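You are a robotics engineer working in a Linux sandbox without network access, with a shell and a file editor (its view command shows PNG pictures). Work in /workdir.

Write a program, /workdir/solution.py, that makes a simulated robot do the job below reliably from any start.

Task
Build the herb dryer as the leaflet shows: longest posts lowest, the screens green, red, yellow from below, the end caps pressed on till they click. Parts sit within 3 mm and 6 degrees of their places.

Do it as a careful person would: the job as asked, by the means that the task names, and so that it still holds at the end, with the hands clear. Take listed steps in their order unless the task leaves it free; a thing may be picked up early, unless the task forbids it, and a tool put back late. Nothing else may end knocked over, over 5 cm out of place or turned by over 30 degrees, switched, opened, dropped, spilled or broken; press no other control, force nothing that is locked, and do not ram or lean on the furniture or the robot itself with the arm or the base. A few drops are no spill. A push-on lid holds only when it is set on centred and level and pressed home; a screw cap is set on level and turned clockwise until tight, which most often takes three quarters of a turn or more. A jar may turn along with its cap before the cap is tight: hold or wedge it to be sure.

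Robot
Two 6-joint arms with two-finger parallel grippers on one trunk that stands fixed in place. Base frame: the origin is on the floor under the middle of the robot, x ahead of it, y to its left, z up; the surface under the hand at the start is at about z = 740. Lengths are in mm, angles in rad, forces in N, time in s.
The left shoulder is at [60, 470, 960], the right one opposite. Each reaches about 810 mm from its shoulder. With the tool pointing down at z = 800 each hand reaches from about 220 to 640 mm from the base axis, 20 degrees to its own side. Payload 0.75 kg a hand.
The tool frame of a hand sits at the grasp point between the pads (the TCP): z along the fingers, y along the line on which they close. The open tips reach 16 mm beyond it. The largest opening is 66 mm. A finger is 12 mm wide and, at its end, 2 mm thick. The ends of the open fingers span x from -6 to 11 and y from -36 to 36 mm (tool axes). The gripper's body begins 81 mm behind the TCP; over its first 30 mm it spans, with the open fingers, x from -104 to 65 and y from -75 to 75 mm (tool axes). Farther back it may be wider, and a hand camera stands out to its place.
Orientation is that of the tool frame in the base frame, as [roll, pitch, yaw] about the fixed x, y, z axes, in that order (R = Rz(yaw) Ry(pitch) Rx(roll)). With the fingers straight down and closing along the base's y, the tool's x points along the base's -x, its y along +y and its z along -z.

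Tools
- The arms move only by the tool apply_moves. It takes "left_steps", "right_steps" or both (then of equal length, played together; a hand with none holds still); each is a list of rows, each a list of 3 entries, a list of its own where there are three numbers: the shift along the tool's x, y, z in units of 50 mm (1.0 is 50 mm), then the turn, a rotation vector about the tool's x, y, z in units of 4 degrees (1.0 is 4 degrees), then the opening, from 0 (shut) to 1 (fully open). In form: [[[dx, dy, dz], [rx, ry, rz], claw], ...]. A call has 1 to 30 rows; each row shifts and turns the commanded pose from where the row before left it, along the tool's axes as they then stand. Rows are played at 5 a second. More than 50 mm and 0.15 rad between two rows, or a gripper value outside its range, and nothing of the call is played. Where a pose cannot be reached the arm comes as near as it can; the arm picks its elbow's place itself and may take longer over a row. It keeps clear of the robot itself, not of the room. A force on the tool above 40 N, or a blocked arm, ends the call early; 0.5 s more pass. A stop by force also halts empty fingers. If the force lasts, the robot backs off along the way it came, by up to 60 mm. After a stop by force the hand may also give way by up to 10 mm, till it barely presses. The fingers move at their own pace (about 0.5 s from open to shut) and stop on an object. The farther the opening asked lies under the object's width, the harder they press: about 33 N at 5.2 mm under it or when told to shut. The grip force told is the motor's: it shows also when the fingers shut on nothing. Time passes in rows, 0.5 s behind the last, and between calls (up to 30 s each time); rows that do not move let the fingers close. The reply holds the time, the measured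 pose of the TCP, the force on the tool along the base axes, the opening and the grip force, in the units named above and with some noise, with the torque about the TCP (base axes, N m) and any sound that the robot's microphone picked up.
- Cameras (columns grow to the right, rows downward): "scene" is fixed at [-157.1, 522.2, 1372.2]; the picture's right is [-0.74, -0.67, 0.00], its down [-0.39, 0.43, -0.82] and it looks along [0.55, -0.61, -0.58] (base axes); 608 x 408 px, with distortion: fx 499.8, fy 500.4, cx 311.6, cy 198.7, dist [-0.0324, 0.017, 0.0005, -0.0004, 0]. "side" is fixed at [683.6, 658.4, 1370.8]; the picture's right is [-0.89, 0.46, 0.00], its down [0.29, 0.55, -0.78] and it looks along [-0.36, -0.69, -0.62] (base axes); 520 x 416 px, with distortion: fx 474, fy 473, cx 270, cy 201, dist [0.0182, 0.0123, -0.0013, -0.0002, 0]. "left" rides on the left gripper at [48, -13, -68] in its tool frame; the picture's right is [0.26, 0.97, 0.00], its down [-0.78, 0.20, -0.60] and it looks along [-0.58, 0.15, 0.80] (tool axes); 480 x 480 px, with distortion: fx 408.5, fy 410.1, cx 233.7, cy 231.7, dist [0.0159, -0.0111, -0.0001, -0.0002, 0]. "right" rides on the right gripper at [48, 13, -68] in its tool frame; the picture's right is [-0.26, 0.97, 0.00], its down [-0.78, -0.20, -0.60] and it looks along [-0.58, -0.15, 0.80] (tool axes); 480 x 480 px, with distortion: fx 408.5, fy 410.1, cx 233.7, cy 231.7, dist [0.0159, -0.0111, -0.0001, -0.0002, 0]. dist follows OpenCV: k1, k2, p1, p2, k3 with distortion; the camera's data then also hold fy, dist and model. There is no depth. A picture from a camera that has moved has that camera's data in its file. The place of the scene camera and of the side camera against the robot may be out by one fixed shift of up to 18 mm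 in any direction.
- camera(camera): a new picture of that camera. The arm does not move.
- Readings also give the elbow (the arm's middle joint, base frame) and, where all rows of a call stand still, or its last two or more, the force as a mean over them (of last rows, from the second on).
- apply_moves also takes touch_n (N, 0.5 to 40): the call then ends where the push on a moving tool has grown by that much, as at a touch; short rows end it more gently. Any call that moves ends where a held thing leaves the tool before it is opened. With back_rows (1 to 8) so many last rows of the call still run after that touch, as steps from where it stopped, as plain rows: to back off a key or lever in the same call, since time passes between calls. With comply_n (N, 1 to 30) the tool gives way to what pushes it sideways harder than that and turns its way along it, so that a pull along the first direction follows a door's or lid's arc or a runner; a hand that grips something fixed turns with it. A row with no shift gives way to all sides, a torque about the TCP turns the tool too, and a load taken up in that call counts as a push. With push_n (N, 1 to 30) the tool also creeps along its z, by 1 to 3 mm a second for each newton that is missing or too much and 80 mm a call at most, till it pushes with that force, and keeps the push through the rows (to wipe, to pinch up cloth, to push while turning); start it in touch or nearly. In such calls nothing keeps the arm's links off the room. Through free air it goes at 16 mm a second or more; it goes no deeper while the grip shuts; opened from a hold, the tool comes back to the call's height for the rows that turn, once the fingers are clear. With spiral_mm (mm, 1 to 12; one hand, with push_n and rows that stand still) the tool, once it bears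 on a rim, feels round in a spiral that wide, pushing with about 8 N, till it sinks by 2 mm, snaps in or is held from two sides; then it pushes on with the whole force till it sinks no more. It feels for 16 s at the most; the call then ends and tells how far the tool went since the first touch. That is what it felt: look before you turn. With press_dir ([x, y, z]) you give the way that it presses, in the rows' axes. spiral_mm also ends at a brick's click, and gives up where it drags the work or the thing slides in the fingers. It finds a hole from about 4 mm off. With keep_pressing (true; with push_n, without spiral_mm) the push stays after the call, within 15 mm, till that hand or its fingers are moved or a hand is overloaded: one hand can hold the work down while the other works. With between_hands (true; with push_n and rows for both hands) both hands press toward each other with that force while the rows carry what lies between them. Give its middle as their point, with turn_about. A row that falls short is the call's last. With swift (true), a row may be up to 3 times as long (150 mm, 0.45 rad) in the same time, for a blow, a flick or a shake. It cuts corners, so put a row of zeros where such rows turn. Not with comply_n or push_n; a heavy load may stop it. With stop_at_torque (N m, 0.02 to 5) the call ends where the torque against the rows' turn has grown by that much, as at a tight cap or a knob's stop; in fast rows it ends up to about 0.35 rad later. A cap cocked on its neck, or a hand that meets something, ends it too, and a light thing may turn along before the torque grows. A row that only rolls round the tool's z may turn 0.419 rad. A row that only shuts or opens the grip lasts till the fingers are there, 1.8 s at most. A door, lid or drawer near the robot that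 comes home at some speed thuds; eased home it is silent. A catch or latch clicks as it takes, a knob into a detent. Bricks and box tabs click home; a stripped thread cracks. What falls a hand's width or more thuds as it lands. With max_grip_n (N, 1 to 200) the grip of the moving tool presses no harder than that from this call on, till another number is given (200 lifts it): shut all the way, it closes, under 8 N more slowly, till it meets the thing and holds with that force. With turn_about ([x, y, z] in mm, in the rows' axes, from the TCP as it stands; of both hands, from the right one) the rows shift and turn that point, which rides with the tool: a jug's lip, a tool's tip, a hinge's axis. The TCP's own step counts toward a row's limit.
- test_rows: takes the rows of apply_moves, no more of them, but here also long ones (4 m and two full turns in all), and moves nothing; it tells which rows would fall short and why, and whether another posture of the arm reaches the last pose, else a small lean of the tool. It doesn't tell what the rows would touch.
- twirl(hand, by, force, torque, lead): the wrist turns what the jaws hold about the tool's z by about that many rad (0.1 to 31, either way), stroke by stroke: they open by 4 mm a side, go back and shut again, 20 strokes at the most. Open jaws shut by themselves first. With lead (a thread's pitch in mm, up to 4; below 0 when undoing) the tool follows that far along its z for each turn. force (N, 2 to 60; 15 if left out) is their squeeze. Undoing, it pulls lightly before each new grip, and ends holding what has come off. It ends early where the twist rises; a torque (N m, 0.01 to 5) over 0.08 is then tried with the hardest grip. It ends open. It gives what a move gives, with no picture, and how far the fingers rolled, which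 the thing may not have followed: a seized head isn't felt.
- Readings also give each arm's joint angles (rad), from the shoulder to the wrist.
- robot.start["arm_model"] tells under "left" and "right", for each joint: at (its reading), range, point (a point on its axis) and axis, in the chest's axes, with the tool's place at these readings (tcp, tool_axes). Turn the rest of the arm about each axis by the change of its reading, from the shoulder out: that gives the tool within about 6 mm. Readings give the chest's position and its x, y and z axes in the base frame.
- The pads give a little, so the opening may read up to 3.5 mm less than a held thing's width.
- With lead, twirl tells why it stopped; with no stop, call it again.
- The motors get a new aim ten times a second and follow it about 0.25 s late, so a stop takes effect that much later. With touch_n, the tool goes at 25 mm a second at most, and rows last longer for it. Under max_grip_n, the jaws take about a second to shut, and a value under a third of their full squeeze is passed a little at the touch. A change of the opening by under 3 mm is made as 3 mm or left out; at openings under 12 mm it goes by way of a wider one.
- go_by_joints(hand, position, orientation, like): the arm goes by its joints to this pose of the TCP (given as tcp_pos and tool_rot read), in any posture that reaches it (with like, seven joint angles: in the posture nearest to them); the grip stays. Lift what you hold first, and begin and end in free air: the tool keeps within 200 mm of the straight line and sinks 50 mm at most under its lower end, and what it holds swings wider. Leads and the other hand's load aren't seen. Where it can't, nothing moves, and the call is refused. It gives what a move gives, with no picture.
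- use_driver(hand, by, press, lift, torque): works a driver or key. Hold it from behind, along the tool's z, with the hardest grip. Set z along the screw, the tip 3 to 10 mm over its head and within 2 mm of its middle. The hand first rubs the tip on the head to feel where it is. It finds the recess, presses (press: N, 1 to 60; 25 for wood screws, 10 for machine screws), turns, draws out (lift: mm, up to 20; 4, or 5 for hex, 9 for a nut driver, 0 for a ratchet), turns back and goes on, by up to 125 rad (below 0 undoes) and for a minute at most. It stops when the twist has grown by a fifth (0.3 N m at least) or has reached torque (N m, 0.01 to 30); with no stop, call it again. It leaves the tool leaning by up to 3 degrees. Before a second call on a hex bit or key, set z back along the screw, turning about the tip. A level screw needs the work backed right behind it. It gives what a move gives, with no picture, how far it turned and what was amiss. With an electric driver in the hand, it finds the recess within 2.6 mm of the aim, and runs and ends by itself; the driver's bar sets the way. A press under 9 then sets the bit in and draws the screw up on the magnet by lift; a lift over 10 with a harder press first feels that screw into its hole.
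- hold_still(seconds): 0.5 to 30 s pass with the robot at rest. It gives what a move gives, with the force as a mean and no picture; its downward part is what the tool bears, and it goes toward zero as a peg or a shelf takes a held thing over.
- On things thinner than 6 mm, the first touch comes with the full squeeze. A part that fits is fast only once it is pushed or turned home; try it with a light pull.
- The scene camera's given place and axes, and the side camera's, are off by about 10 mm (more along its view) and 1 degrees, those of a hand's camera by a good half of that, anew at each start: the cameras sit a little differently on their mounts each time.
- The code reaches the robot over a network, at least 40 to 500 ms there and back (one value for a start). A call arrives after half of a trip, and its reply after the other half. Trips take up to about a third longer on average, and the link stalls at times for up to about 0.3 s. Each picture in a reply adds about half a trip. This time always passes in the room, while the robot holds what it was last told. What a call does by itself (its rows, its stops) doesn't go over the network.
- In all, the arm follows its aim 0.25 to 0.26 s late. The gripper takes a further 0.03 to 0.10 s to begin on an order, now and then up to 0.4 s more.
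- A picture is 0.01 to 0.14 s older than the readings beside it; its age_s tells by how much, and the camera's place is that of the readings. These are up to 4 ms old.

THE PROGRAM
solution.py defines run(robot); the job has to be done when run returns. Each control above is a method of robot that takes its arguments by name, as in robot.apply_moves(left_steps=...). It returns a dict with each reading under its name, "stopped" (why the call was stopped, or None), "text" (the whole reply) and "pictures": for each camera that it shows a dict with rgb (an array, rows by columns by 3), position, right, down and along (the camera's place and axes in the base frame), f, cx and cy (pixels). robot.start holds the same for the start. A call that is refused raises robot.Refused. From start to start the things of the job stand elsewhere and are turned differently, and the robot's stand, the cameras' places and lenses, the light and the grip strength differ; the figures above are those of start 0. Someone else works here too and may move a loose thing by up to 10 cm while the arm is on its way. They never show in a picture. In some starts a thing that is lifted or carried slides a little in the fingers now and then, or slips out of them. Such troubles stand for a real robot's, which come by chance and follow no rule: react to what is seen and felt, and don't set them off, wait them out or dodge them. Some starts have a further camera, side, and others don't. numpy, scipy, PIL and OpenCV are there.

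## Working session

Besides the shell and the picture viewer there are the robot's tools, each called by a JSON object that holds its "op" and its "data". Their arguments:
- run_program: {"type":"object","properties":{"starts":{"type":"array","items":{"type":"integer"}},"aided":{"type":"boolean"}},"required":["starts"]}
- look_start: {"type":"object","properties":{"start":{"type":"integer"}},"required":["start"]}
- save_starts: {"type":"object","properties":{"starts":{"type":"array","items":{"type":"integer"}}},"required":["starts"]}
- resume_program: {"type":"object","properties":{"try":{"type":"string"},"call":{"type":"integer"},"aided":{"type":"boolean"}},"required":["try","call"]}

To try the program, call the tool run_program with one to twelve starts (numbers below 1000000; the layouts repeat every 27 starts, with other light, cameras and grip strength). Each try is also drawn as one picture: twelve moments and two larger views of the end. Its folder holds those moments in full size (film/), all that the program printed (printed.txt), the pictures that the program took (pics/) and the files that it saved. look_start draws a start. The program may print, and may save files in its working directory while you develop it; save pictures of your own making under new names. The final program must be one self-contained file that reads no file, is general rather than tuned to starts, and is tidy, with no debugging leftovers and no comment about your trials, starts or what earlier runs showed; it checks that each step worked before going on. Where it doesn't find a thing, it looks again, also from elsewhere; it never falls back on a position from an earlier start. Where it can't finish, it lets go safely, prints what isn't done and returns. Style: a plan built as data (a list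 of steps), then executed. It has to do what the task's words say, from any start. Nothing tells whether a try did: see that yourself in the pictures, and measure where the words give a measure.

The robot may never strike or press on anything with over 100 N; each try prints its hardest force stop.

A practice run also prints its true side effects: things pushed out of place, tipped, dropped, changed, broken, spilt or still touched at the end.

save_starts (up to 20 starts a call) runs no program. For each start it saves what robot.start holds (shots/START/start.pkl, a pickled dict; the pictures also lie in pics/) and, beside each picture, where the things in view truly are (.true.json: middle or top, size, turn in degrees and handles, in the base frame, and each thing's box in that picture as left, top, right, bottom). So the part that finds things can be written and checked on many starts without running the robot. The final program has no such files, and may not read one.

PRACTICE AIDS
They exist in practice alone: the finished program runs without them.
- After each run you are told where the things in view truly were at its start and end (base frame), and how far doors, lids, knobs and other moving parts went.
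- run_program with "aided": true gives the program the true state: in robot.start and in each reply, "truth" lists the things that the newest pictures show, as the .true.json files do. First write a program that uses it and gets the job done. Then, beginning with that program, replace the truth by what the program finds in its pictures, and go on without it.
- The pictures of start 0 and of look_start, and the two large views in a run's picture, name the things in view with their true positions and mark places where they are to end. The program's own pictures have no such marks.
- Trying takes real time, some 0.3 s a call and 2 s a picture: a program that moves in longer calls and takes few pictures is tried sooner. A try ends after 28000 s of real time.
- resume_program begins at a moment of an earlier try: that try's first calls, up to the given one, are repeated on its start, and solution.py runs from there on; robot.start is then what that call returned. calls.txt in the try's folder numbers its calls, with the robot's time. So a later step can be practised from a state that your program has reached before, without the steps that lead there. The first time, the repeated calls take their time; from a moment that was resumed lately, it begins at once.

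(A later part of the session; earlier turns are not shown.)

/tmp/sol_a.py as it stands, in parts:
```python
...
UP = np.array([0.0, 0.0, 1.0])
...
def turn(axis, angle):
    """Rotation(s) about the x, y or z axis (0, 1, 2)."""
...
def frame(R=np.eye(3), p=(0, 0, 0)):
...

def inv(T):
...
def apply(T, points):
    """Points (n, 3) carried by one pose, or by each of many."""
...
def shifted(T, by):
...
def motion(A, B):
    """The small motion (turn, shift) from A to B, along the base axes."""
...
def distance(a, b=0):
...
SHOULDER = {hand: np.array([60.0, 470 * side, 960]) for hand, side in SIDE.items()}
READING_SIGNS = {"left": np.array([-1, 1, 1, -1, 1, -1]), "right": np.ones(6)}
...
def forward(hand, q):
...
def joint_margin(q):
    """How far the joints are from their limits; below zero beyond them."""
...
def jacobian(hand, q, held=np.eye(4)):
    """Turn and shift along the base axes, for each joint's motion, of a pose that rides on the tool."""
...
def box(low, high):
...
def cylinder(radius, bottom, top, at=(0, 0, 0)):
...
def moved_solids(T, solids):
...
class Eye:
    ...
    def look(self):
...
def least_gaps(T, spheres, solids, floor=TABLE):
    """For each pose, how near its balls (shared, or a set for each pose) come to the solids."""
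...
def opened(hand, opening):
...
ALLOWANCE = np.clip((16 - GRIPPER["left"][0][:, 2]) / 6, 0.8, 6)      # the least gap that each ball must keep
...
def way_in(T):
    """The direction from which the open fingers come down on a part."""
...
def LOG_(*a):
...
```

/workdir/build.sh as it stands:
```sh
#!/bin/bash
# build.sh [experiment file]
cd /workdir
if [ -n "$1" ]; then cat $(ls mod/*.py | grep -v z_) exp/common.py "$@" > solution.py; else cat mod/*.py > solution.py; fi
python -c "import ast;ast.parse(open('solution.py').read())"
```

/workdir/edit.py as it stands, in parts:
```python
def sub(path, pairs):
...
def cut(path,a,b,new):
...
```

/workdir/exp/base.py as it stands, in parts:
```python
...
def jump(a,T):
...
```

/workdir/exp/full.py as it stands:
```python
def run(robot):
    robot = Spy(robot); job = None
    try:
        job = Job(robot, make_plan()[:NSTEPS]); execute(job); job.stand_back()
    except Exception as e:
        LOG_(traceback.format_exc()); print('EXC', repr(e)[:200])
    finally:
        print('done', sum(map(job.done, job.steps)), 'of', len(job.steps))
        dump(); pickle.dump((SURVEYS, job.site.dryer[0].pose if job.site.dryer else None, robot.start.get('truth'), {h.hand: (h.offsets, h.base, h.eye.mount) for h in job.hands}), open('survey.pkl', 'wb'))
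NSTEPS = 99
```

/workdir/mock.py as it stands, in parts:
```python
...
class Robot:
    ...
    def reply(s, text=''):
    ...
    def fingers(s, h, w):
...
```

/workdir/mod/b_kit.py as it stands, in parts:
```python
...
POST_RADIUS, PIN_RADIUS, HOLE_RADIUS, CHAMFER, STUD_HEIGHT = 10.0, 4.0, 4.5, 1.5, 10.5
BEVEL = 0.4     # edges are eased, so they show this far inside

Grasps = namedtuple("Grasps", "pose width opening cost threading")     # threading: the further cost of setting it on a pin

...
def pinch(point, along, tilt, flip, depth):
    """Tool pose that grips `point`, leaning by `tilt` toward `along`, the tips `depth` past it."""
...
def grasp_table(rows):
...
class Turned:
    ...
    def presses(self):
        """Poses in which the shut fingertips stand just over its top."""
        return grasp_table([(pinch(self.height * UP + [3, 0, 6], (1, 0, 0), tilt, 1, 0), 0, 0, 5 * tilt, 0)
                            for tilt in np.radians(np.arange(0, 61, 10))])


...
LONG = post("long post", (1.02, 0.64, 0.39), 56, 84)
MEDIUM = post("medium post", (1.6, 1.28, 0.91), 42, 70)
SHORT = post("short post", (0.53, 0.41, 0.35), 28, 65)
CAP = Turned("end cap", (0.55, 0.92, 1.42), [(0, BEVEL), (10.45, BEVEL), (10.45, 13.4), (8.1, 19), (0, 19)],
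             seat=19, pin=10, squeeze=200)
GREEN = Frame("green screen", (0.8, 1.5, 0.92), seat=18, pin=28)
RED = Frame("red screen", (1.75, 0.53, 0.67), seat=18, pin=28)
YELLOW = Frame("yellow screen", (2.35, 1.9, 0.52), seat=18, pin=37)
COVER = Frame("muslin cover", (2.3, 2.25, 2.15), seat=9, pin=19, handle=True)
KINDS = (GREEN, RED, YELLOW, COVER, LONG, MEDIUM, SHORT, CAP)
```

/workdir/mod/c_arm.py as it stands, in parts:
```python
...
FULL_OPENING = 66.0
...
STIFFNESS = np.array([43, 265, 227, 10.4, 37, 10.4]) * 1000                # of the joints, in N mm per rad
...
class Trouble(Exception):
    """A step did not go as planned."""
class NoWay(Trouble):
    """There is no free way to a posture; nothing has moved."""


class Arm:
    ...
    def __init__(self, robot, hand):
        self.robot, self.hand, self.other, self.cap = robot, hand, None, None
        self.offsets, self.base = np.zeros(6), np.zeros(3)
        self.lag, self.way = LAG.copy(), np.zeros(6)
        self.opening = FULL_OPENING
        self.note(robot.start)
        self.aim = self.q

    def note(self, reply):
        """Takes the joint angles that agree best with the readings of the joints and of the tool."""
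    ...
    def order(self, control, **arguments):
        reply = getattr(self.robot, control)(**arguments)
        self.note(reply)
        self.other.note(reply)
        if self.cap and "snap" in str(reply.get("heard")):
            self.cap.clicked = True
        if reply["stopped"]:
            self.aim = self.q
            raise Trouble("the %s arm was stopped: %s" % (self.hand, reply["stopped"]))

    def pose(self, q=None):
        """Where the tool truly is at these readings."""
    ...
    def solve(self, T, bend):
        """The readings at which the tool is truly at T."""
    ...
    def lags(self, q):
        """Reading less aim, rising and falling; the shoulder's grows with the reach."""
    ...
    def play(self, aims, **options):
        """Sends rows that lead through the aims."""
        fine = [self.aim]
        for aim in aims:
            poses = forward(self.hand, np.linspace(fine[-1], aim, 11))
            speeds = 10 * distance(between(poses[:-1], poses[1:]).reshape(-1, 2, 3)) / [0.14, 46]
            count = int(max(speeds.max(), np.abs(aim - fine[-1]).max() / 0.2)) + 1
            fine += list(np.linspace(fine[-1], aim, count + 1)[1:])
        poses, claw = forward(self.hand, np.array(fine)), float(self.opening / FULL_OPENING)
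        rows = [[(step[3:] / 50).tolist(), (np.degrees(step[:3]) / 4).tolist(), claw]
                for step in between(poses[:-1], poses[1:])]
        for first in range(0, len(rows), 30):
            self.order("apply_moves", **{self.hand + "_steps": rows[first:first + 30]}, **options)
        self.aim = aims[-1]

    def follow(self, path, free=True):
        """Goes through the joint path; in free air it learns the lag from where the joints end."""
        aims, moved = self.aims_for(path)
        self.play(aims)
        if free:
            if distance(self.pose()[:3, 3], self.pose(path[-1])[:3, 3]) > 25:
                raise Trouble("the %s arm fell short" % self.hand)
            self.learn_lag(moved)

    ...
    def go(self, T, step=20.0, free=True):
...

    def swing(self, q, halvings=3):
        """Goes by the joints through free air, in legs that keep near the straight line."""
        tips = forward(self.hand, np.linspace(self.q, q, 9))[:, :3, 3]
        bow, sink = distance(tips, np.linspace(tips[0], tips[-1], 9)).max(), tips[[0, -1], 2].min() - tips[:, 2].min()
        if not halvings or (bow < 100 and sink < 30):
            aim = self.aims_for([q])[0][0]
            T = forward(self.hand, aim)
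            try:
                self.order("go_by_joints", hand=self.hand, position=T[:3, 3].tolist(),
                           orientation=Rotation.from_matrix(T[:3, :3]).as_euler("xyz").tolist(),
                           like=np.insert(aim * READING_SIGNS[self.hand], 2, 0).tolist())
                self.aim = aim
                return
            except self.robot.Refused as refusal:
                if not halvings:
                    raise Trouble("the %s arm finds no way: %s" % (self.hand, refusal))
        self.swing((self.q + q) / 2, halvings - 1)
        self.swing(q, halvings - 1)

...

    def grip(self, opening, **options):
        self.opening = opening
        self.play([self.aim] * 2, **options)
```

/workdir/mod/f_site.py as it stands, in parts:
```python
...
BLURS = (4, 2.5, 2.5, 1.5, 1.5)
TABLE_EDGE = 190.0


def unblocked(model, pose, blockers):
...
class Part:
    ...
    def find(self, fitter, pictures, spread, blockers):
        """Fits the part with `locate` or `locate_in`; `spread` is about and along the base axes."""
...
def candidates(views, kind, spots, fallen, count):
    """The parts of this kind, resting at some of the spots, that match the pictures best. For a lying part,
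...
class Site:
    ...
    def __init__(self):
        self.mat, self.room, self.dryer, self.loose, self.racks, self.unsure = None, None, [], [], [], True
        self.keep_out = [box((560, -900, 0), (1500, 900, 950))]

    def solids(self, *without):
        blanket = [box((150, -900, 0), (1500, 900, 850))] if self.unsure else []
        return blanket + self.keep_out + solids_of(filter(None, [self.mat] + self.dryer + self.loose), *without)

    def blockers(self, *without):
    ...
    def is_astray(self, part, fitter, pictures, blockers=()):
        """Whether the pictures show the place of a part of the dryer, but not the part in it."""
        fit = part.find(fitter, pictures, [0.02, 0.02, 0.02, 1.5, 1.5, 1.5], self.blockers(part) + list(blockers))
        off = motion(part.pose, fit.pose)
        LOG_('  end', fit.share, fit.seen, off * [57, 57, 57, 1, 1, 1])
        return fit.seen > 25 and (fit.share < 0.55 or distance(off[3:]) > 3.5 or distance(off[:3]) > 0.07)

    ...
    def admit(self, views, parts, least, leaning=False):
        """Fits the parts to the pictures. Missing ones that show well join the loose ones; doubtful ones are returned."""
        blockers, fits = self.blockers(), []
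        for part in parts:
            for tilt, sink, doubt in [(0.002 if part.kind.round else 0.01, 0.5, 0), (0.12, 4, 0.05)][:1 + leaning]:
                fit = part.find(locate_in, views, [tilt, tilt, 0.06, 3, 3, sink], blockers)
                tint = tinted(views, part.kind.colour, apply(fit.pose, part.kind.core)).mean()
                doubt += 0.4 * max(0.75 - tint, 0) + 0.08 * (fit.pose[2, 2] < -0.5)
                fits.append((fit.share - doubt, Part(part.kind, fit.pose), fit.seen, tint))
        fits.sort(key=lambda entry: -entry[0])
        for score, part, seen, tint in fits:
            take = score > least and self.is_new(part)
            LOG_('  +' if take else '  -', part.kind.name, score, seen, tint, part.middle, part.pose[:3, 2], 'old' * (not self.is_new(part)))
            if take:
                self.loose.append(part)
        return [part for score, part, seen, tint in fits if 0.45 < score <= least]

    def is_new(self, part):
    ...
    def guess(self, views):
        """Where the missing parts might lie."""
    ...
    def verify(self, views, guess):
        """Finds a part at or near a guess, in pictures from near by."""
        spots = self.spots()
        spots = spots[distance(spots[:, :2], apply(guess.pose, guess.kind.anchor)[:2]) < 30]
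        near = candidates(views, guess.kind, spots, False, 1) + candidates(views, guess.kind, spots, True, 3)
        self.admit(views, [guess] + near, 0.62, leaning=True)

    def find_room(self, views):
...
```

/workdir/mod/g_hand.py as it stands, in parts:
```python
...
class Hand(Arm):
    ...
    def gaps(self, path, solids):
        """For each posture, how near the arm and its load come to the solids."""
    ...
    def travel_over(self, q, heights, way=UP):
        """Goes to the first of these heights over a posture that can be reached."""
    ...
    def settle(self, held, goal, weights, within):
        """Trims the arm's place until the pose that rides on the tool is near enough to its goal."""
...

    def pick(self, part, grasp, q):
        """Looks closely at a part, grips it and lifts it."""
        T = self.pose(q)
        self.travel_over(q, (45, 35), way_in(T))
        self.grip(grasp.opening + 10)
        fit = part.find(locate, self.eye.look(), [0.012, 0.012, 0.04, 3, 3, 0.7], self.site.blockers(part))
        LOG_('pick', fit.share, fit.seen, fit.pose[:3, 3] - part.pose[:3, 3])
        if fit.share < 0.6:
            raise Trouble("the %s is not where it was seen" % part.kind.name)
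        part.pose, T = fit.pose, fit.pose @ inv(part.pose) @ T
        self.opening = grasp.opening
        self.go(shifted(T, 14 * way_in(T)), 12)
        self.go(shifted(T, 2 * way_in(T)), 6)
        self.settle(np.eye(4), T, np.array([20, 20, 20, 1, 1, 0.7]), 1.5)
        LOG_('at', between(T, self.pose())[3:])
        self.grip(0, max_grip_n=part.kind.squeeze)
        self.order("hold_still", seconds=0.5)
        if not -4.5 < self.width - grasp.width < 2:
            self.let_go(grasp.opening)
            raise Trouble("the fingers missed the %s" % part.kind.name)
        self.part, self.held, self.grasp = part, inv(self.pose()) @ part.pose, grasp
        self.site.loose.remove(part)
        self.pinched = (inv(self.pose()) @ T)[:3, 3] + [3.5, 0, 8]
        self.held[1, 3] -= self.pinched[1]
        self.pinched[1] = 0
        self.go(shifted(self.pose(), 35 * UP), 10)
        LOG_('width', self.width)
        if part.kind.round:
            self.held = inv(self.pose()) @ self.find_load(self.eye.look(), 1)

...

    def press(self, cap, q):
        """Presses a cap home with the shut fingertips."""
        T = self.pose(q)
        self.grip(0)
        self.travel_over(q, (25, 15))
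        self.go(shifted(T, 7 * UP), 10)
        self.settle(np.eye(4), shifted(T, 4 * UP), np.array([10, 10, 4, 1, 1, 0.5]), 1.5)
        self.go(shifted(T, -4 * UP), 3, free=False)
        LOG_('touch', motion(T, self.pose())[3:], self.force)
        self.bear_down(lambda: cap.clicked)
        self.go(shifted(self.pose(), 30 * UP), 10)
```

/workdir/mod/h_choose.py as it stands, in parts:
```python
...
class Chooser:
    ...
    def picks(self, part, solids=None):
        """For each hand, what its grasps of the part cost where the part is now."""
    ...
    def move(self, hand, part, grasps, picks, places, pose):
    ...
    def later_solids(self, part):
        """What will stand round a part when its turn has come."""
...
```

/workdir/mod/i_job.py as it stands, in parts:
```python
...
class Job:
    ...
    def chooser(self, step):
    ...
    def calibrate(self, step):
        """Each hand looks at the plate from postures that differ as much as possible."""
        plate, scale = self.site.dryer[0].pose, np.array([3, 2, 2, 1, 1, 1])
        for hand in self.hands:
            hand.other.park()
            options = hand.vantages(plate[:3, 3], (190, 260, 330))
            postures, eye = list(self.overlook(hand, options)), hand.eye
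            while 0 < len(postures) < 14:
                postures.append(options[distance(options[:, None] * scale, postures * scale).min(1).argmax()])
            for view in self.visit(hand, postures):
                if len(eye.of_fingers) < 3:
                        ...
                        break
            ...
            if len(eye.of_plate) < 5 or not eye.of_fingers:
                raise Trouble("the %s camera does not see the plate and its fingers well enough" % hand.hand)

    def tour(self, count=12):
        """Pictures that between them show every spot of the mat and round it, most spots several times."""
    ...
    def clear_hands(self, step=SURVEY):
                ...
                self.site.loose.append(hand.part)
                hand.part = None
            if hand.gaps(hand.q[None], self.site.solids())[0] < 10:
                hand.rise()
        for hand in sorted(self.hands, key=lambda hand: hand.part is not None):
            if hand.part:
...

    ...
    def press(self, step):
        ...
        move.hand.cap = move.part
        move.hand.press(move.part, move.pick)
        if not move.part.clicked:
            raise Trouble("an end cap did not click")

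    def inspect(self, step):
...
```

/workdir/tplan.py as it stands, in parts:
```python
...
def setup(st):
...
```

```bash
cd /workdir; python - <<'E'
from edit import *
sub('mod/c_arm.py',[
('''    """There is no free way to a posture; nothing has moved."""''','''    """The arm cannot get to a posture."""'''),
('''        self.note(robot.start)
        self.aim = self.q
''','''        self.note(robot.start)
        self.aim, self.aim_known = self.q, False
'''),
('''        if self.cap and "snap" in str(reply.get("heard")):
            self.cap.clicked = True
        if reply["stopped"]:
            self.aim = self.q
            raise Trouble("the %s arm was stopped: %s" % (self.hand, reply["stopped"]))
''','''        heard, short = str(reply.get("heard")), "out of reach" in reply["text"]
        if self.cap and "snap" in heard:
            self.cap.clicked = True
        if reply["stopped"] or short:
            self.aim, self.aim_known = self.q, False
        if reply["stopped"]:
            raise Trouble("the %s arm was stopped: %s" % (self.hand, reply["stopped"]))
        if "thud" in heard:
            raise Trouble("something fell")
        if short:
            raise NoWay("the %s arm fell short" % self.hand)
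'''),
('''            self.order("apply_moves", **{self.hand + "_steps": rows[first:first + 30]}, **options)
        self.aim = aims[-1]
''','''            self.aim = fine[min(first + 30, len(rows))]
            self.order("apply_moves", **{self.hand + "_steps": rows[first:first + 30]}, **options)
'''),
('''            if distance(self.pose()[:3, 3], self.pose(path[-1])[:3, 3]) > 25:
                raise Trouble("the %s arm fell short" % self.hand)
''','''            if distance(self.pose()[:3, 3], self.pose(path[-1])[:3, 3]) > 25 or np.abs(self.q - path[-1]).max() > 0.7:
                self.aim, self.aim_known = self.q, False
                raise Trouble("the %s arm is not where it was sent" % self.hand)
'''),
])
cut('mod/c_arm.py','    def swing(self, q, halvings=3):','    def grip(self','''    def jump(self, q):
        """A short move by the joints. Unlike rows, it sets the aim itself and crosses the wrist's dead point for sure."""
        self.way = np.sign(q - self.q)
        aim = q - np.where(self.way > 0, *self.lags(q))
        T = forward(self.hand, aim)
        try:
            self.order("go_by_joints", hand=self.hand, position=T[:3, 3].tolist(),
                       orientation=Rotation.from_matrix(T[:3, :3]).as_euler("xyz").tolist(),
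                       like=np.insert(aim * READING_SIGNS[self.hand], 2, 0).tolist())
        except self.robot.Refused as refusal:
            raise NoWay("the %s arm finds no way: %s" % (self.hand, refusal))
        self.aim, self.aim_known = aim, True

    def swing(self, q, tries=3):
        """Goes straight through joint space in free air, easing in and out."""
        if not self.aim_known:
            self.jump(self.q + (q - self.q) * 0.3 / max(np.abs(q - self.q).max(), 0.3))
        span = np.abs(q - self.q).max() + 1e-6
        marks = np.unique(np.clip([0.03, 0.09, span - 0.13, span - 0.06, span - 0.02, span], 1e-6, span))
        try:
            self.follow(list(self.q + np.outer(marks / span, q - self.q)))
        except NoWay:
            if tries == 1:
                raise
            self.swing(q, tries - 1)

    def bear_down(self, enough):
        """Pushes straight down ever harder until `enough()`, then eases off. The shoulder drives; the other joints
        get what the push asks of them and are brought back where they give."""
        q, (rising, falling), shoulder = self.q, self.lags(self.q), np.arange(6) == 1
        rest, give = q - (rising + falling) / 2, -jacobian(self.hand, q)[5] / STIFFNESS
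        driven = np.where(shoulder, q - rising, rest)
        for force in np.arange(4, 35, 2.5):
            self.play([driven + force * give] * 2)
            driven = driven - (self.q - q) * ~shoulder
            strayed = motion(self.pose(q), self.pose())[3:]
            LOG_('  push', force, strayed, self.force, 1000 * (self.q - q), enough())
            if enough() or distance(self.force) > 35 or distance(strayed[:2]) > 5 or strayed[2] < -7:
                break
        self.play(list(np.linspace(self.aim, rest, 4)[1:]))

''')
sub('mod/b_kit.py',[
('''        """Poses in which the shut fingertips stand just over its top."""
        return grasp_table([(pinch(self.height * UP + [3, 0, 6], (1, 0, 0), tilt, 1, 0), 0, 0, 5 * tilt, 0)
                            for tilt in np.radians(np.arange(0, 61, 10))])
''','''        """Poses in which the lower corner of the shut fingertips stands just over the middle of its top."""
        over = (self.height + HOVER) * UP
        return grasp_table([(pinch(over + 6 * np.array([np.cos(tilt), 0, np.sin(tilt)]), (1, 0, 0), tilt, 1, 0), 0, 0, 5 * tilt, 0)
                            for tilt in np.radians(np.arange(6, 61, 6))])
'''),
('''BEVEL = 0.4     # edges are eased, so they show this far inside
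''','''BEVEL = 0.4     # edges are eased, so they show this far inside
HOVER = 5.0     # a press begins this far over the cap
'''),
])
sub('mod/f_site.py',[
('''TABLE_EDGE = 190.0
''','''TABLE_EDGE = 190.0
DECK = [box((-300, -700, 600), (185, 700, 845))] + [cylinder(80, 0, 1000, at * [1, 1, 0]) for at in SHOULDER.values()]
'''),
('''        self.keep_out = [box((560, -900, 0), (1500, 900, 950))]
''','''        self.deck, self.keep_out = DECK, [box((560, -900, 0), (1500, 900, 950))]
'''),
('''return blanket + self.keep_out + solids_of''','''return blanket + self.deck + self.keep_out + solids_of'''),
('''distance(off[3:]) > 3.5 or''','''distance(off[3:]) > 5.5 or'''),
('''        """Fits the parts to the pictures. Missing ones that show well join the loose ones; doubtful ones are returned."""''',
 '''        """Fits the parts to the pictures. Missing ones that show well, and better than any other kind in their
        place, join the loose ones; doubtful ones are returned."""'''),
('''        for score, part, seen, tint in fits:
            take = score > least and self.is_new(part)
''','''        for score, part, seen, tint in fits:
            rivals = [other for better, other, _, _ in fits if better > score and other.kind is not part.kind]
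            take = score > least and self.is_new(part) and not any(map(part.overlaps, rivals))
'''),
('''        near = candidates(views, guess.kind, spots, False, 1) + candidates(views, guess.kind, spots, True, 3)
        self.admit(views, [guess] + near, 0.62, leaning=True)
''','''        near = [part for kind in (POSTS if guess.kind in POSTS else [guess.kind]) for fallen, count in ((False, 1), (True, 3))
                for part in candidates(views, kind, spots, fallen, count)]
        self.admit(views, [guess] + near, 0.6, leaning=True)
'''),
])
sub('mod/b_kit.py',[('''KINDS = (GREEN, RED, YELLOW, COVER, LONG, MEDIUM, SHORT, CAP)''','''POSTS = (LONG, MEDIUM, SHORT)
KINDS = (GREEN, RED, YELLOW, COVER, *POSTS, CAP)''')])
sub('mod/i_job.py',[
('''                raise Trouble("the %s camera does not see the plate and its fingers well enough" % hand.hand)
''','''                raise Trouble("the %s camera does not see the plate and its fingers well enough" % hand.hand)
        self.site.deck = moved_solids(frame(p=np.mean([hand.base for hand in self.hands], axis=0)), DECK)
'''),
('''        move.hand.press(move.part, move.pick)
        if not move.part.clicked:
            raise Trouble("an end cap did not click")
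''','''        move.hand.press(move.part, move.pick)
'''),
])
cut('mod/g_hand.py','    def pick(self, part, grasp, q):','        self.go(shifted(T, 2 * way_in(T)), 6)','''    def find_part(self, part, spread):
        """Fits a part that should lie under the fingers."""
        fit = part.find(locate, self.eye.look(), spread, self.site.blockers(part))
        LOG_('pick', fit.share, fit.seen, fit.pose[:3, 3] - part.pose[:3, 3])
        if fit.share < 0.55 and fit.seen > 15:
            raise Trouble("the %s is not where it was seen" % part.kind.name)
        return fit

    def pick(self, part, grasp, q):
        """Looks closely at a part, grips it and lifts it."""
        T, spread = self.pose(q), [0.012, 0.012, 0.04, 3, 3, 0.7]
        self.travel_over(q, (45, 35), way_in(T))
        self.grip(grasp.opening + 10)
        fit = self.find_part(part, spread)
        self.opening = grasp.opening
        if fit.seen < 30:
            self.go(shifted(T, 18 * way_in(T)), 12)
            fit = self.find_part(part, spread)
        if fit.share >= 0.55:
            part.pose, T = fit.pose, fit.pose @ inv(part.pose) @ T
        self.go(shifted(T, 14 * way_in(T)), 12)
''')
s=open('mod/g_hand.py').read(); s=s[:s.index('    def press(self, cap, q):')]+'''    def press(self, cap, q):
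        """Presses a cap home with the shut fingertips, aiming anew until it clicks."""
        self.travel_over(q, (25, 15))
        for _ in range(3):
            self.grip(40)
            fit = self.find_part(cap, [0.01, 0.01, 0.01, 2, 2, 1.5])
            T = shifted(self.pose(q), (fit.pose - cap.pose)[:3, 3] * (fit.share >= 0.55))
            self.grip(0)
            self.go(shifted(T, 7 * UP), 10)
            self.settle(np.eye(4), shifted(T, 2 * UP), np.array([10, 10, 4, 1, 1, 0.5]), 1.2)
            self.go(shifted(T, -HOVER * UP), 3, free=False)
            LOG_('touch', motion(T, self.pose())[3:], self.force)
            self.bear_down(lambda: cap.clicked)
            self.go(shifted(self.pose(), 30 * UP), 10)
            if cap.clicked:
                return
        raise Trouble("an end cap did not click")
'''
open('mod/g_hand.py','w').write(s)
E
cat edit.py; grep -n "def pick" -A32 mod/g_hand.py | tail -20; cat mock.py | head -60
```

```text
def sub(path, pairs):
    s=open(path).read()
    for a,b in pairs:
        assert a in s,(path,a[:60]); s=s.replace(a,b)
    open(path,'w').write(s)
def cut(path,a,b,new):
    s=open(path).read(); i=s.index(a); j=s.index(b,i) if b else len(s)
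    open(path,'w').write(s[:i]+new+s[j:])
135-        self.go(shifted(T, 2 * way_in(T)), 6)
136-        self.settle(np.eye(4), T, np.array([20, 20, 20, 1, 1, 0.7]), 1.5)
137-        LOG_('at', between(T, self.pose())[3:])
138-        self.grip(0, max_grip_n=part.kind.squeeze)
139-        self.order("hold_still", seconds=0.5)
140-        if not -4.5 < self.width - grasp.width < 2:
141-            self.let_go(grasp.opening)
142-            raise Trouble("the fingers missed the %s" % part.kind.name)
143-        self.part, self.held, self.grasp = part, inv(self.pose()) @ part.pose, grasp
144-        self.site.loose.remove(part)
145-        self.pinched = (inv(self.pose()) @ T)[:3, 3] + [3.5, 0, 8]
146-        self.held[1, 3] -= self.pinched[1]
147-        self.pinched[1] = 0
148-        self.go(shifted(self.pose(), 35 * UP), 10)
149-        LOG_('width', self.width)
150-        if part.kind.round:
151-            self.held = inv(self.pose()) @ self.find_load(self.eye.look(), 1)
152-
153-    def load(self):
154-        return self.pose() @ self.held
"""Offline stand-in for the robot (smoke tests): python mock.py START [solution.py]"""
import sys, os, json, pickle, time, glob
exec(''.join(open(f'/workdir/mod/{f}.py').read() for f in ('a_geom', 'a_shapes', 'b_kit')))
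NAMES = {'long post': (LONG, (150, 85, 45)), 'medium post': (MEDIUM, (200, 170, 125)), 'short post': (SHORT, (60, 38, 28)), 'green drying screen': (GREEN, (60, 150, 75)),
         'red drying screen': (RED, (170, 40, 45)), 'yellow drying screen': (YELLOW, (215, 170, 40)), 'muslin cover': (COVER, (215, 213, 205)), 'end cap': (CAP, (45, 100, 190))}
NAMES = {n: (k, tuple(np.minimum(k.colour * 95, 255))) for n, (k, c) in NAMES.items()}
def layout(st):
    out = []
    for t in json.load(open(f'/workdir/shots/{st % 27}/pics/000_scene.true.json'))['things']:
        if t['name'] == 'end cap': continue
        k = NAMES[t['name']][0]; c = np.array(t['centre'], float)
        if t['tilt'] > 45:
            R = turn(2, (np.radians(t["yaw"]) + np.pi) % np.pi - np.pi / 2) @ turn(1, np.pi / 2); c[2] = 750; out.append([t['name'], frame(R, c - R[:, 2] * k.height / 2)])
        else: out.append([t['name'], frame(p=[c[0], c[1], t['foot_top_z'][0]])])
    off = [p for k, p in out if k.startswith('green')][0][:3, 3] - [360, 265, 760]
    return out + [['end cap', frame(p=off + [x, y, 752])] for x, y in ((330, -118), (330, -66), (330, -14), (333, 141))], off
def render(T, pic, solids):
    n = 480; f, cx, cy = pic['f'], pic['cx'], pic['cy']; fy = pic['fy']
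    u, v = np.meshgrid(np.arange(n, dtype=np.float32), np.arange(n, dtype=np.float32)); D = np.dstack([(u - cx) / f, (v - cy) / fy, np.ones_like(u)])
    Z = np.full((n, n), 1e9, np.float32); im = np.full((n, n, 3), 40, np.float32); sg = np.array(list(product((1, -1), repeat=3)))
    for s, col in solids:
        M = inv(s.pose) @ T; c = apply(inv(M), sg * s.half)
        if (c[:, 2] < 5).all(): continue
        if (c[:, 2] > 5).all():
            p = c[:, :2] / c[:, 2:] * [f, fy] + [cx, cy]; lo = np.clip(p.min(0), 0, n).astype(int); hi = np.clip(p.max(0) + 2, 0, n).astype(int)
        else: lo, hi = (0, 0), (n, n)
        w = np.s_[lo[1]:hi[1], lo[0]:hi[0]]
        if D[w].size == 0: continue
        r = D[w] @ M[:3, :3].T.astype(np.float32) + 1e-9; o = M[:3, 3].astype(np.float32); h = s.half.astype(np.float32)
        a, b = (-h - o) / r, (h - o) / r; en, le = np.minimum(a, b), np.maximum(a, b)
        if s.round:
            sq = (r[..., :2] ** 2).sum(-1); m = -(r[..., :2] @ o[:2]) / sq; sp = np.sqrt(np.maximum(m ** 2 - (o[:2] @ o[:2] - h[0] ** 2) / sq, 0))
            en[..., :2], le[..., :2] = (m - sp)[..., None], (m + sp)[..., None]
        t = en.max(-1); hit = (t < le.min(-1)) & (t > 0) & (t < Z[w])
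        if not hit.any(): continue
        ax = en[hit].argmax(-1); N = -np.eye(3)[ax] * np.sign(r[hit])
        if s.round: P = o + r[hit] * t[hit][:, None]; N = np.where((ax < 2)[:, None], P * [1, 1, 0] / h[0], N)
        Z[w][hit] = t[hit]; im[w][hit] = np.outer(0.62 + 0.33 * (N @ s.pose[:3, :3].T) @ unit([-.35, .25, 1]), col)
    return np.clip(cv2.GaussianBlur(im, (0, 0), 0.6) + np.random.normal(0, 1.5, im.shape), 0, 255).astype(np.uint8)
class Robot:
    class Refused(Exception): pass
    LAG = np.array([[-2, 7, -3, -3, -1, -3], [3, 52, 13, 3, 6, 3]]) / 1000
    def __init__(s, st):
        s.rng = np.random.default_rng(st); s0 = pickle.load(open(f'/workdir/shots/{st % 27}/start.pkl', 'rb')); s.things, s.off = layout(st); s.t = 0; s.calls = 0; s.pics = 0
        s.q = {h: np.delete(s0[h + '_joint angles'], 2) * READING_SIGNS[h] for h in SIDE}; s.aim = dict(s.q); s.T = {h: forward(h, s.q[h]) for h in SIDE}
        s.err = {h: s.rng.normal(size=6) * [.005, .004, .004, .03, .03, .03] for h in SIDE}; s.width = {h: 66. for h in SIDE}; s.held = {h: None for h in SIDE}
        s.pic = {h: {k: v for k, v in s0['pictures'][h].items() if k not in ('dist', 'rgb')} for h in SIDE}
        s.mount = {h: inv(frame(Rotation.from_euler('xyz', s0[h + '_tool_rot']).as_matrix(), s0[h + '_tcp_pos'])) @ frame(Rotation.from_matrix(np.c_[p['right'], p['down'], p['along']]).as_matrix(), p['position']) for h, p in s.pic.items()}
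        o = s.off; s.plate = frame(p=o + [460, -40, 772])
        s.fixed = [(box((200, -900, 700), (1000, 900, 740)), (190, 140, 90)), (box(o + [264, -440, 740], o + [604, 360, 752]), (115, 135, 150)), (box(o + [700, -200, 740], o + [900, 200, 950]), (200, 200, 195))]
        s.fixed += [(x, (190, 150, 50) if x.round else (95, 95, 95)) for x in moved_solids(s.plate, PLATE.solids)]
        s.start = s.reply(); s.start['pictures'] = {h: s.camera(h)['pictures'][h] for h in SIDE}; s.hits = {}
    def true(s, h): return forward(h, s.q[h] + s.err[h])
    def truth(s):
        out = []
        for n, T in s.things:
            k = NAMES[n][0]; tilt = np.degrees(np.arccos(np.clip(T[2, 2], -1, 1)))
            out.append(dict(name=n, centre=apply(T, k.height / 2 * UP).tolist(), tilt=round(tilt), yaw=np.degrees(np.arctan2(T[1, 2], T[0, 2])), foot_top_z=[T[2, 3], T[2, 3] + k.height]))
        return out
    def reply(s, text=''):
```

```bash
cd /workdir; python - <<'E'
from edit import *
sub('mod/i_job.py',[('''                hand.part = None
            if hand.gaps(''','''                hand.part = None
            if not hand.part and hand.width > hand.opening + 4:
                hand.grip(min(hand.width + 12, FULL_OPENING))
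            if hand.gaps(''')])
E
cat tplan.py
```

```text
# planning only, over the true layouts:  tplan.py START..
from lib import *
import lib, mock
LINES=[]
def LOG_(*a): LINES.append(' '.join('%.1f'%x if isinstance(x,(float,np.floating)) else str(x) for x in a))
lib.LOG_=LOG_
NM={'long post':LONG,'medium post':MEDIUM,'short post':SHORT,'green drying screen':GREEN,'red drying screen':RED,'yellow drying screen':YELLOW,'muslin cover':COVER,'end cap':CAP}
class R:
    def __init__(s,st): s.start=pickle.load(open(f'shots/{st}/start.pkl','rb'))
CL=np.load('clutter.npy')
def setup(st):
    job=Job(R(st),make_plan()); s=job.site; things,off=mock.layout(st); plate=frame(p=off+[460,-40,772]); s.dryer=[Part(PLATE,plate)]; s.unsure=False
    s.loose=[Part(NM[n],T) for n,T in things]; s.mat=Part(MAT_SLAB,shifted(plate,[-26,0,-20])); a,b=MAT_SLAB.half
    r=[box((a + 68, -900, -12), (900, 900, 200))]
    for side in (1, -1): r += [box((a + 25, side * b, -12), (900, side * 900, 130)), box((-a, side * (b + 45), -12), (a, side * 900, 25))]
    s.keep_out=moved_solids(s.mat.pose,r)
    for h in job.hands: h.q=inverse(h.hand, frame(turn(2, -0.3 * SIDE[h.hand]) @ turn(1, np.pi), [330, 420 * SIDE[h.hand], 1070]))
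    room(s); return job
def room(s):
    points = apply(s.mat.pose, np.c_[grid(*zip(MAT_SLAB.half, (2, 2))), np.zeros(171 * 401)])
    bare = CL.ravel() & (floor_under(points, s.blockers())[:, 2] < MAT)
    s.room = 2 * cv2.distanceTransform(np.pad(bare.reshape(171, 401), 1).astype(np.uint8), cv2.DIST_L2, 5)[1:-1, 1:-1]
if __name__=='__main__':
  for st in map(int,sys.argv[1:]):
    job=setup(st); s=job.site; out=[]; t0=time.time(); LINES.clear()
    s.racks=[p.pose for p in s.loose if not p.kind.round]
    for step in job.steps[3:]:
        for n in range(5):
            if job.done(step): break
            try:
                if step.action=='press':
                    m=job.chooser(step).press(job.part_at(step)); m.part.clicked=True; out.append('p%s%.0f'%(m.hand.hand[0],np.degrees(np.arccos(-m.grasp.pose[2,2])))); continue
                m=job.chooser(step).next_move(step.kind) if step.kind else job.chooser(step).fetch()
                if m is None: job.finished.add(step); break
            except Trouble as e: out.append('FAIL '+str(e)); break
            tilt=np.degrees(np.arccos(-m.grasp.pose[2,2])); tag='%s%s%.0f/%.0f'%(m.part.kind.name[0].upper(),m.hand.hand[0],tilt,m.cost)
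            m.part.pose=m.pose
            if step.kind and np.allclose(m.pose,job.place_of(step)): s.loose.remove(m.part); s.dryer.append(m.part); out.append(tag)
            else: out.append('[%s>%s %s]'%(tag,(m.part.middle-s.dryer[0].pose[:3,3]).round()[:2],LINES[-1][6:]))
        if not job.done(step): break
    print(st,s.dryer[0].pose[:2,3],'%.0fs'%(time.time()-t0),' '.join(out),flush=True)
```

```bash
cd /workdir; sed -i 's/for step in job.steps\[3:\]:/for step in job.steps[3:-1]:/' tplan.py; export OMP_NUM_THREADS=1; (python tplan.py $(seq 0 2 26) > v/p0.txt 2>&1 &) ; timeout 570 python tplan.py $(seq 1 2 25) > v/p1.txt 2>&1; sleep 5; cat v/p0.txt v/p1.txt | sort -n | python -c "
import sys,re
for l in sys.stdin:
    w=l.split(); head=' '.join(l.split(' ')[:1]); rest=l[l.find('s ')+2:]
    items=re.findall(r'\[.*?\] [\w.]+\]|FAIL.*|\S+',rest)
    print(l[:l.find('s ')+1],' '.join(i for i in items if i[0]=='[' or 'FAIL' in i or ('/' in i and float(i.split('/')[1])>=11.5) or (i[0]=='p' and int(i[2:])>35)))
"
```

```text
0 [460. -40.] 148s 
1 [510. -40.] 120s pl42
2 [ 510. -140.] 139s Gl50/12 [Yl0/18>[-100.  305.] 17.7] pr36
3 [460. -90.] 158s [Ml130/27>[-159. -112.] 27.5]
4 [510. -40.] 128s pl42
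5 [460.  10.] 152s [Ml115/25>[-55. 195.] 25.3]
6 [560.  10.] 103s [Mr125/25>[-150. -118.] 25.2] pl42 pr42
7 [460. -90.] 138s 
```

```bash
cd /workdir; pkill -f tplan.py; export OMP_NUM_THREADS=1; timeout 500 python tplan.py 20 2>&1 | cut -c1-600; ./build.sh exp/full.py
```

```text
20 [ 460. -140.] 126s Lr30/6 Lr10/5 Lr20/5 Lr10/5 Gr35/9 Mr20/5 Mr10/6 Ml30/6 Mr20/6 Rr0/8 Sl40/8 Sr10/6 [Sr110/24>[  16. -200.] 23.5] Sr40/10 FAIL no hand can bring the short post to its place
```

```bash
cd /workdir; python lay.py 20; cat > t38.py <<'E'
from tplan import *
job=setup(20); s=job.site; step=job.steps[4]; ch=job.chooser(step)
part=[p for p in s.loose if p.kind is SHORT and p.pose[0,3]>600 and p.pose[1,3]>0][0]; print(part.pose[:3,3],part.pose[:3,2])
for name,sol in (('now',None),('later',ch.later_solids(part)),('mat only',s.mat.solids),('nothing',DECK)):
    for hand,g,r in ch.picks(part,sol):
        ok=np.flatnonzero(np.isfinite(r.cost)); print(name,hand.hand,len(ok))
        for i in ok[np.argsort((r.cost+g.cost)[ok])][:3]: print('    ',round(r.cost[i],1),g.cost[i],np.degrees(np.arccos(-g.pose[i][2,2])).round(),g.pose[i][:3,3],r.q[i])
E
python t38.py
```

```text
== 20 ['scene', 'right', 'left', 'side'] [274.8, 92.9, 1065.8] [321.6, -148.8, 1012.0] [0.1, 0.0, 960.1] [ 153.   -88.5 1776.5] (408, 608, 3) (480, 480, 3) 408.5
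   lon 540,-12,752; lon 460,-320,752; lon 380,40,752; lon 460,-268,752; gre 360,165,760 y-90; med 582,-315,752; med 370,-52,752; med 534,-256,752; med 493,-16,752; red 510,-445,760 y-90; sho 638,-269,738 T80; sho 643,46,736 T90; sho 318,-273,752; sho 438,-22,752; yel 510,165,760 y-90; mus 360,-445,760 y-90
[610.52  44.87 750.  ] [1.   0.03 0.  ]
now left 0
now right 0
later left 0
later right 0
mat only left 0
mat only right 0
nothing left 45
     6.8 3.1 130.0 [-7.33  0.   -4.72] [-0.77  1.18  0.77  0.64  0.67  1.87]
     7.6 2.5 130.0 [-7.33  0.   -4.72] [-0.77  1.18  0.77  0.64  0.67  1.87]
     5.7 5.0 140.0 [-12.     0.    -2.86] [-0.81  1.2   0.79  0.98  0.7  -1.53]
nothing right 0
```

```bash
cd /workdir; cat > t39.py <<'E'
from tplan import *
job=setup(20); s=job.site; h=job.hands[0]
part=[p for p in s.loose if p.kind is SHORT and p.pose[0,3]>600 and p.pose[1,3]>0][0]
solids=s.solids(part)+part.solids; out=[]
for z,depth,tilt,flip,yaw in product((17,22,25,27),(0,1.5,3.5,6),np.radians(np.arange(120,156,2.5)),(1,-1),(0,)):
    G=pinch(z*UP,(1,0,0),tilt,flip,depth); spins=np.radians(np.arange(0,360,2.5))
    T=part.pose@frame(turn(2,spins))@G; T=T[(T[:,2,2]<-0.2)&(abs(T[:,2,1])<0.6)]
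    for bend in (1,-1):
        q=h.solve(T,bend); ok=joint_margin(q)>0.02
        if not ok.any(): continue
        g=least_gaps(T[ok],opened('left',31.),solids)-ALLOWANCE
        up=joint_margin(h.solve(shifted(T[ok],40*UP),bend))
        for i in range(ok.sum()): out.append((g[i].min(),z,depth,np.degrees(tilt),flip,T[ok][i][2,1],up[i],*q[ok][i],*opened('left',31.)[g[i].argmin()]))
out=np.array(out); out=out[np.argsort(-out[:,0])]
print(out[:8]); print(out[out[:,2]>=1.5][:6]); print(out[(out[:,2]>=1.5)&(out[:,7+2]>0.45)][:6])
E
python t39.py
```

```text
[[  0.25  27.     0.   125.     1.    -0.34   0.11  -0.68   1.19   0.71   0.3    0.58  -1.02   9.    17.5   16.     0.  ]
 [  0.25  27.     0.   125.     1.    -0.34   0.11  -0.68   1.19   0.71  -2.84  -0.58   2.12   9.    17.5   16.     0.  ]
 [ -0.41  27.     0.   125.     1.    -0.38   0.13  -0.67   1.17   0.77  -2.87  -0.52   2.12   9.    17.5   16.     0.  ]
 [ -0.41  27.     0.   125.     1.    -0.38   0.13  -0.67   1.17   0.77   0.27   0.52  -1.02   9.    17.5   16.     0.  ]
 [ -0.58  22.     0.   122.5    1.    -0.34   0.11  -0.67   1.19   0.7   -2.91  -0.62   2.19  13.1   23.1  -14.     5.2 ]
 [ -0.58  22.     0.   122.5    1.    -0.34   0.11  -0.67   1.19   0.7    0.23   0.62  -0.95  13.1   23.1  -14.     5.2 ]
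 [ -0.9   25.     1.5  125.     1.    -0.34   0.11  -0.68   1.19   0.72   0.31   0.58  -1.03   9.    17.5   16.     0.  ]
 [ -0.9   25.     1.5  125.     1.    -0.34   0.11  -0.68   1.19   0.72  -2.84  -0.58   2.11   9.    17.5   16.     0.  ]]
[[ -0.9   25.     1.5  125.     1.    -0.34   0.11  -0.68   1.19   0.72   0.31   0.58  -1.03   9.    17.5   16.     0.  ]
 [ -0.9   25.     1.5  125.     1.    -0.34   0.11  -0.68   1.19   0.72  -2.84  -0.58   2.11   9.    17.5   16.     0.  ]
 [ -0.9   27.     1.5  125.     1.    -0.34   0.1   -0.68   1.2    0.7   -2.84  -0.59   2.12   9.    17.5   16.     0.  ]
 [ -0.9   27.     1.5  125.     1.    -0.34   0.1   -0.68   1.2    0.7    0.3    0.59  -1.02   9.    17.5   16.     0.  ]
 [ -1.34  22.     1.5  122.5    1.    -0.34   0.1   -0.67   1.2    0.69  -2.92  -0.62   2.19  13.1   23.1  -14.     5.2 ]
 [ -1.34  22.     1.5  122.5    1.    -0.34   0.1   -0.67   1.2    0.69   0.23   0.62  -0.95  13.1   23.1  -14.     5.2 ]]
[[ -0.9   25.     1.5  125.     1.    -0.34   0.11  -0.68   1.19   0.72   0.31   0.58  -1.03   9.    17.5   16.     0.  ]
 [ -0.9   25.     1.5  125.     1.    -0.34   0.11  -0.68   1.19   0.72  -2.84  -0.58   2.11   9.    17.5   16.     0.  ]
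 [ -0.9   27.     1.5  125.     1.    -0.34   0.1   -0.68   1.2    0.7   -2.84  -0.59   2.12   9.    17.5   16.     0.  ]
 [ -0.9   27.     1.5  125.     1.    -0.34   0.1   -0.68   1.2    0.7    0.3    0.59  -1.02   9.    17.5   16.     0.  ]
 [ -1.34  22.     1.5  122.5    1.    -0.34   0.1   -0.67   1.2    0.69  -2.92  -0.62   2.19  13.1   23.1  -14.     5.2 ]
 [ -1.34  22.     1.5  122.5    1.    -0.34   0.1   -0.67   1.2    0.69   0.23   0.62  -0.95  13.1   23.1  -14.     5.2 ]]
```

```bash
cd /workdir; cat > t40.py <<'E'
from tplan import *
job=setup(20); s=job.site; h=job.hands[0]
part=[p for p in s.loose if p.kind is SHORT and p.pose[0,3]>600 and p.pose[1,3]>0][0]
solids=s.solids(part)+part.solids
for bx in (-10,0,10):
  h.base=np.array([bx,0,0.])
  for yaw in (0,10,20,30):
    out=[]
    for z,depth,tilt,flip in product((17,22,25),(-1.5,1.5,3.5),np.radians(np.arange(120,156,5)),(1,-1)):
        G=pinch(z*UP,(1,0,0),tilt,flip,depth); spins=np.radians(np.arange(0,360,5))
        T=part.pose@frame(turn(2,spins))@G; T=T[(T[:,2,2]<-0.2)&(abs(T[:,2,1])<0.55)]
        c=apply(part.pose,z*UP); T=frame(p=c)@frame(turn(2,-np.radians(yaw)))@frame(p=-c)@T
        q=h.solve(T,1); ok=(joint_margin(q)>0.02)&(joint_margin(h.solve(shifted(T,40*UP),1))>0.02)
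        if not ok.any(): continue
        g=least_gaps(T[ok],opened('left',31.+yaw*.6),solids)-ALLOWANCE
        for i in range(ok.sum()): out.append((g[i].min(),z,depth,np.degrees(tilt),T[ok][i][2,1],*q[ok][i][1:3]))
    out=np.array(out); out=out[np.argsort(-out[:,0])]
    print(bx,yaw,out[0],out[out[:,2]>0][0],out[out[:,2]>2][0])
E
python t40.py
```

```text
-10 0 [ -3.34  25.    -1.5  125.    -0.42   1.18   0.75] [ -3.59  25.     1.5  125.    -0.42   1.2    0.73] [ -5.39  22.     3.5  125.    -0.42   1.19   0.74]
-10 10 [  1.46  25.    -1.5  130.    -0.26   1.19   0.73] [ -0.87  22.     1.5  130.    -0.26   1.19   0.74] [ -3.65  25.     3.5  130.    -0.34   1.19   0.77]
-10 20 [  0.9   17.    -1.5  130.    -0.09   1.18   0.73] [  0.42  17.     1.5  130.    -0.09   1.2    0.7 ] [ -1.63  17.     3.5  130.    -0.17   1.18   0.75]
-10 30 [  2.71  17.    -1.5  125.     0.17   1.19   0.69] [ -6.56  22.     1.5  130.    -0.26   1.19   0.74] [ -7.92  17.     3.5  130.    -0.34   1.18   0.78]
0 0 [ -0.71  17.    -1.5  120.    -0.34   1.18   0.7 ] [ -0.9   25.     1.5  125.    -0.34   1.19   0.72] [ -3.23  22.     3.5  125.    -0.34   1.19   0.73]
0 10 [  2.25  25.    -1.5  130.    -0.17   1.18   0.74] [  1.03  25.     1.5  130.    -0.17   1.2    0.71] [ -0.48  22.     3.5  130.    -0.17   1.19   0.73]
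0 20 [  2.2   17.    -1.5  120.     0.26   1.19   0.68] [  0.95  22.     1.5  130.    -0.09   1.17   0.75] [  0.46  22.     3.5  130.    -0.09   1.19   0.74]
0 30 [  3.27  25.    -1.5  125.     0.17   1.18   0.71] [  0.85  25.     1.5  125.     0.17   1.2    0.69] [ -0.79  22.     3.5  125.     0.17   1.19   0.7 ]
10 0 [  1.76  25.    -1.5  125.    -0.26   1.18   0.72] [  0.44  25.     1.5  125.    -0.26   1.19   0.69] [ -1.29  22.     3.5  125.    -0.26   1.19   0.71]
10 10 [  3.48  17.    -1.5  120.     0.17   1.18   0.67] [  1.73  17.     1.5  120.     0.17   1.2    0.65] [ -0.29  17.     3.5  125.    -0.17   1.17   0.73]
10 20 [  4.18  22.    -1.5  120.     0.17   1.19   0.67] [  1.62  17.     1.5  120.     0.17   1.18   0.7 ] [  1.13  17.     3.5  125.    -0.09   1.17   0.72]
10 30 [  3.66  22.    -1.5  120.     0.17   1.19   0.65] [  1.1   17.     1.5  120.     0.17   1.18   0.69] [ -0.6   17.     3.5  120.     0.17   1.19   0.67]
```

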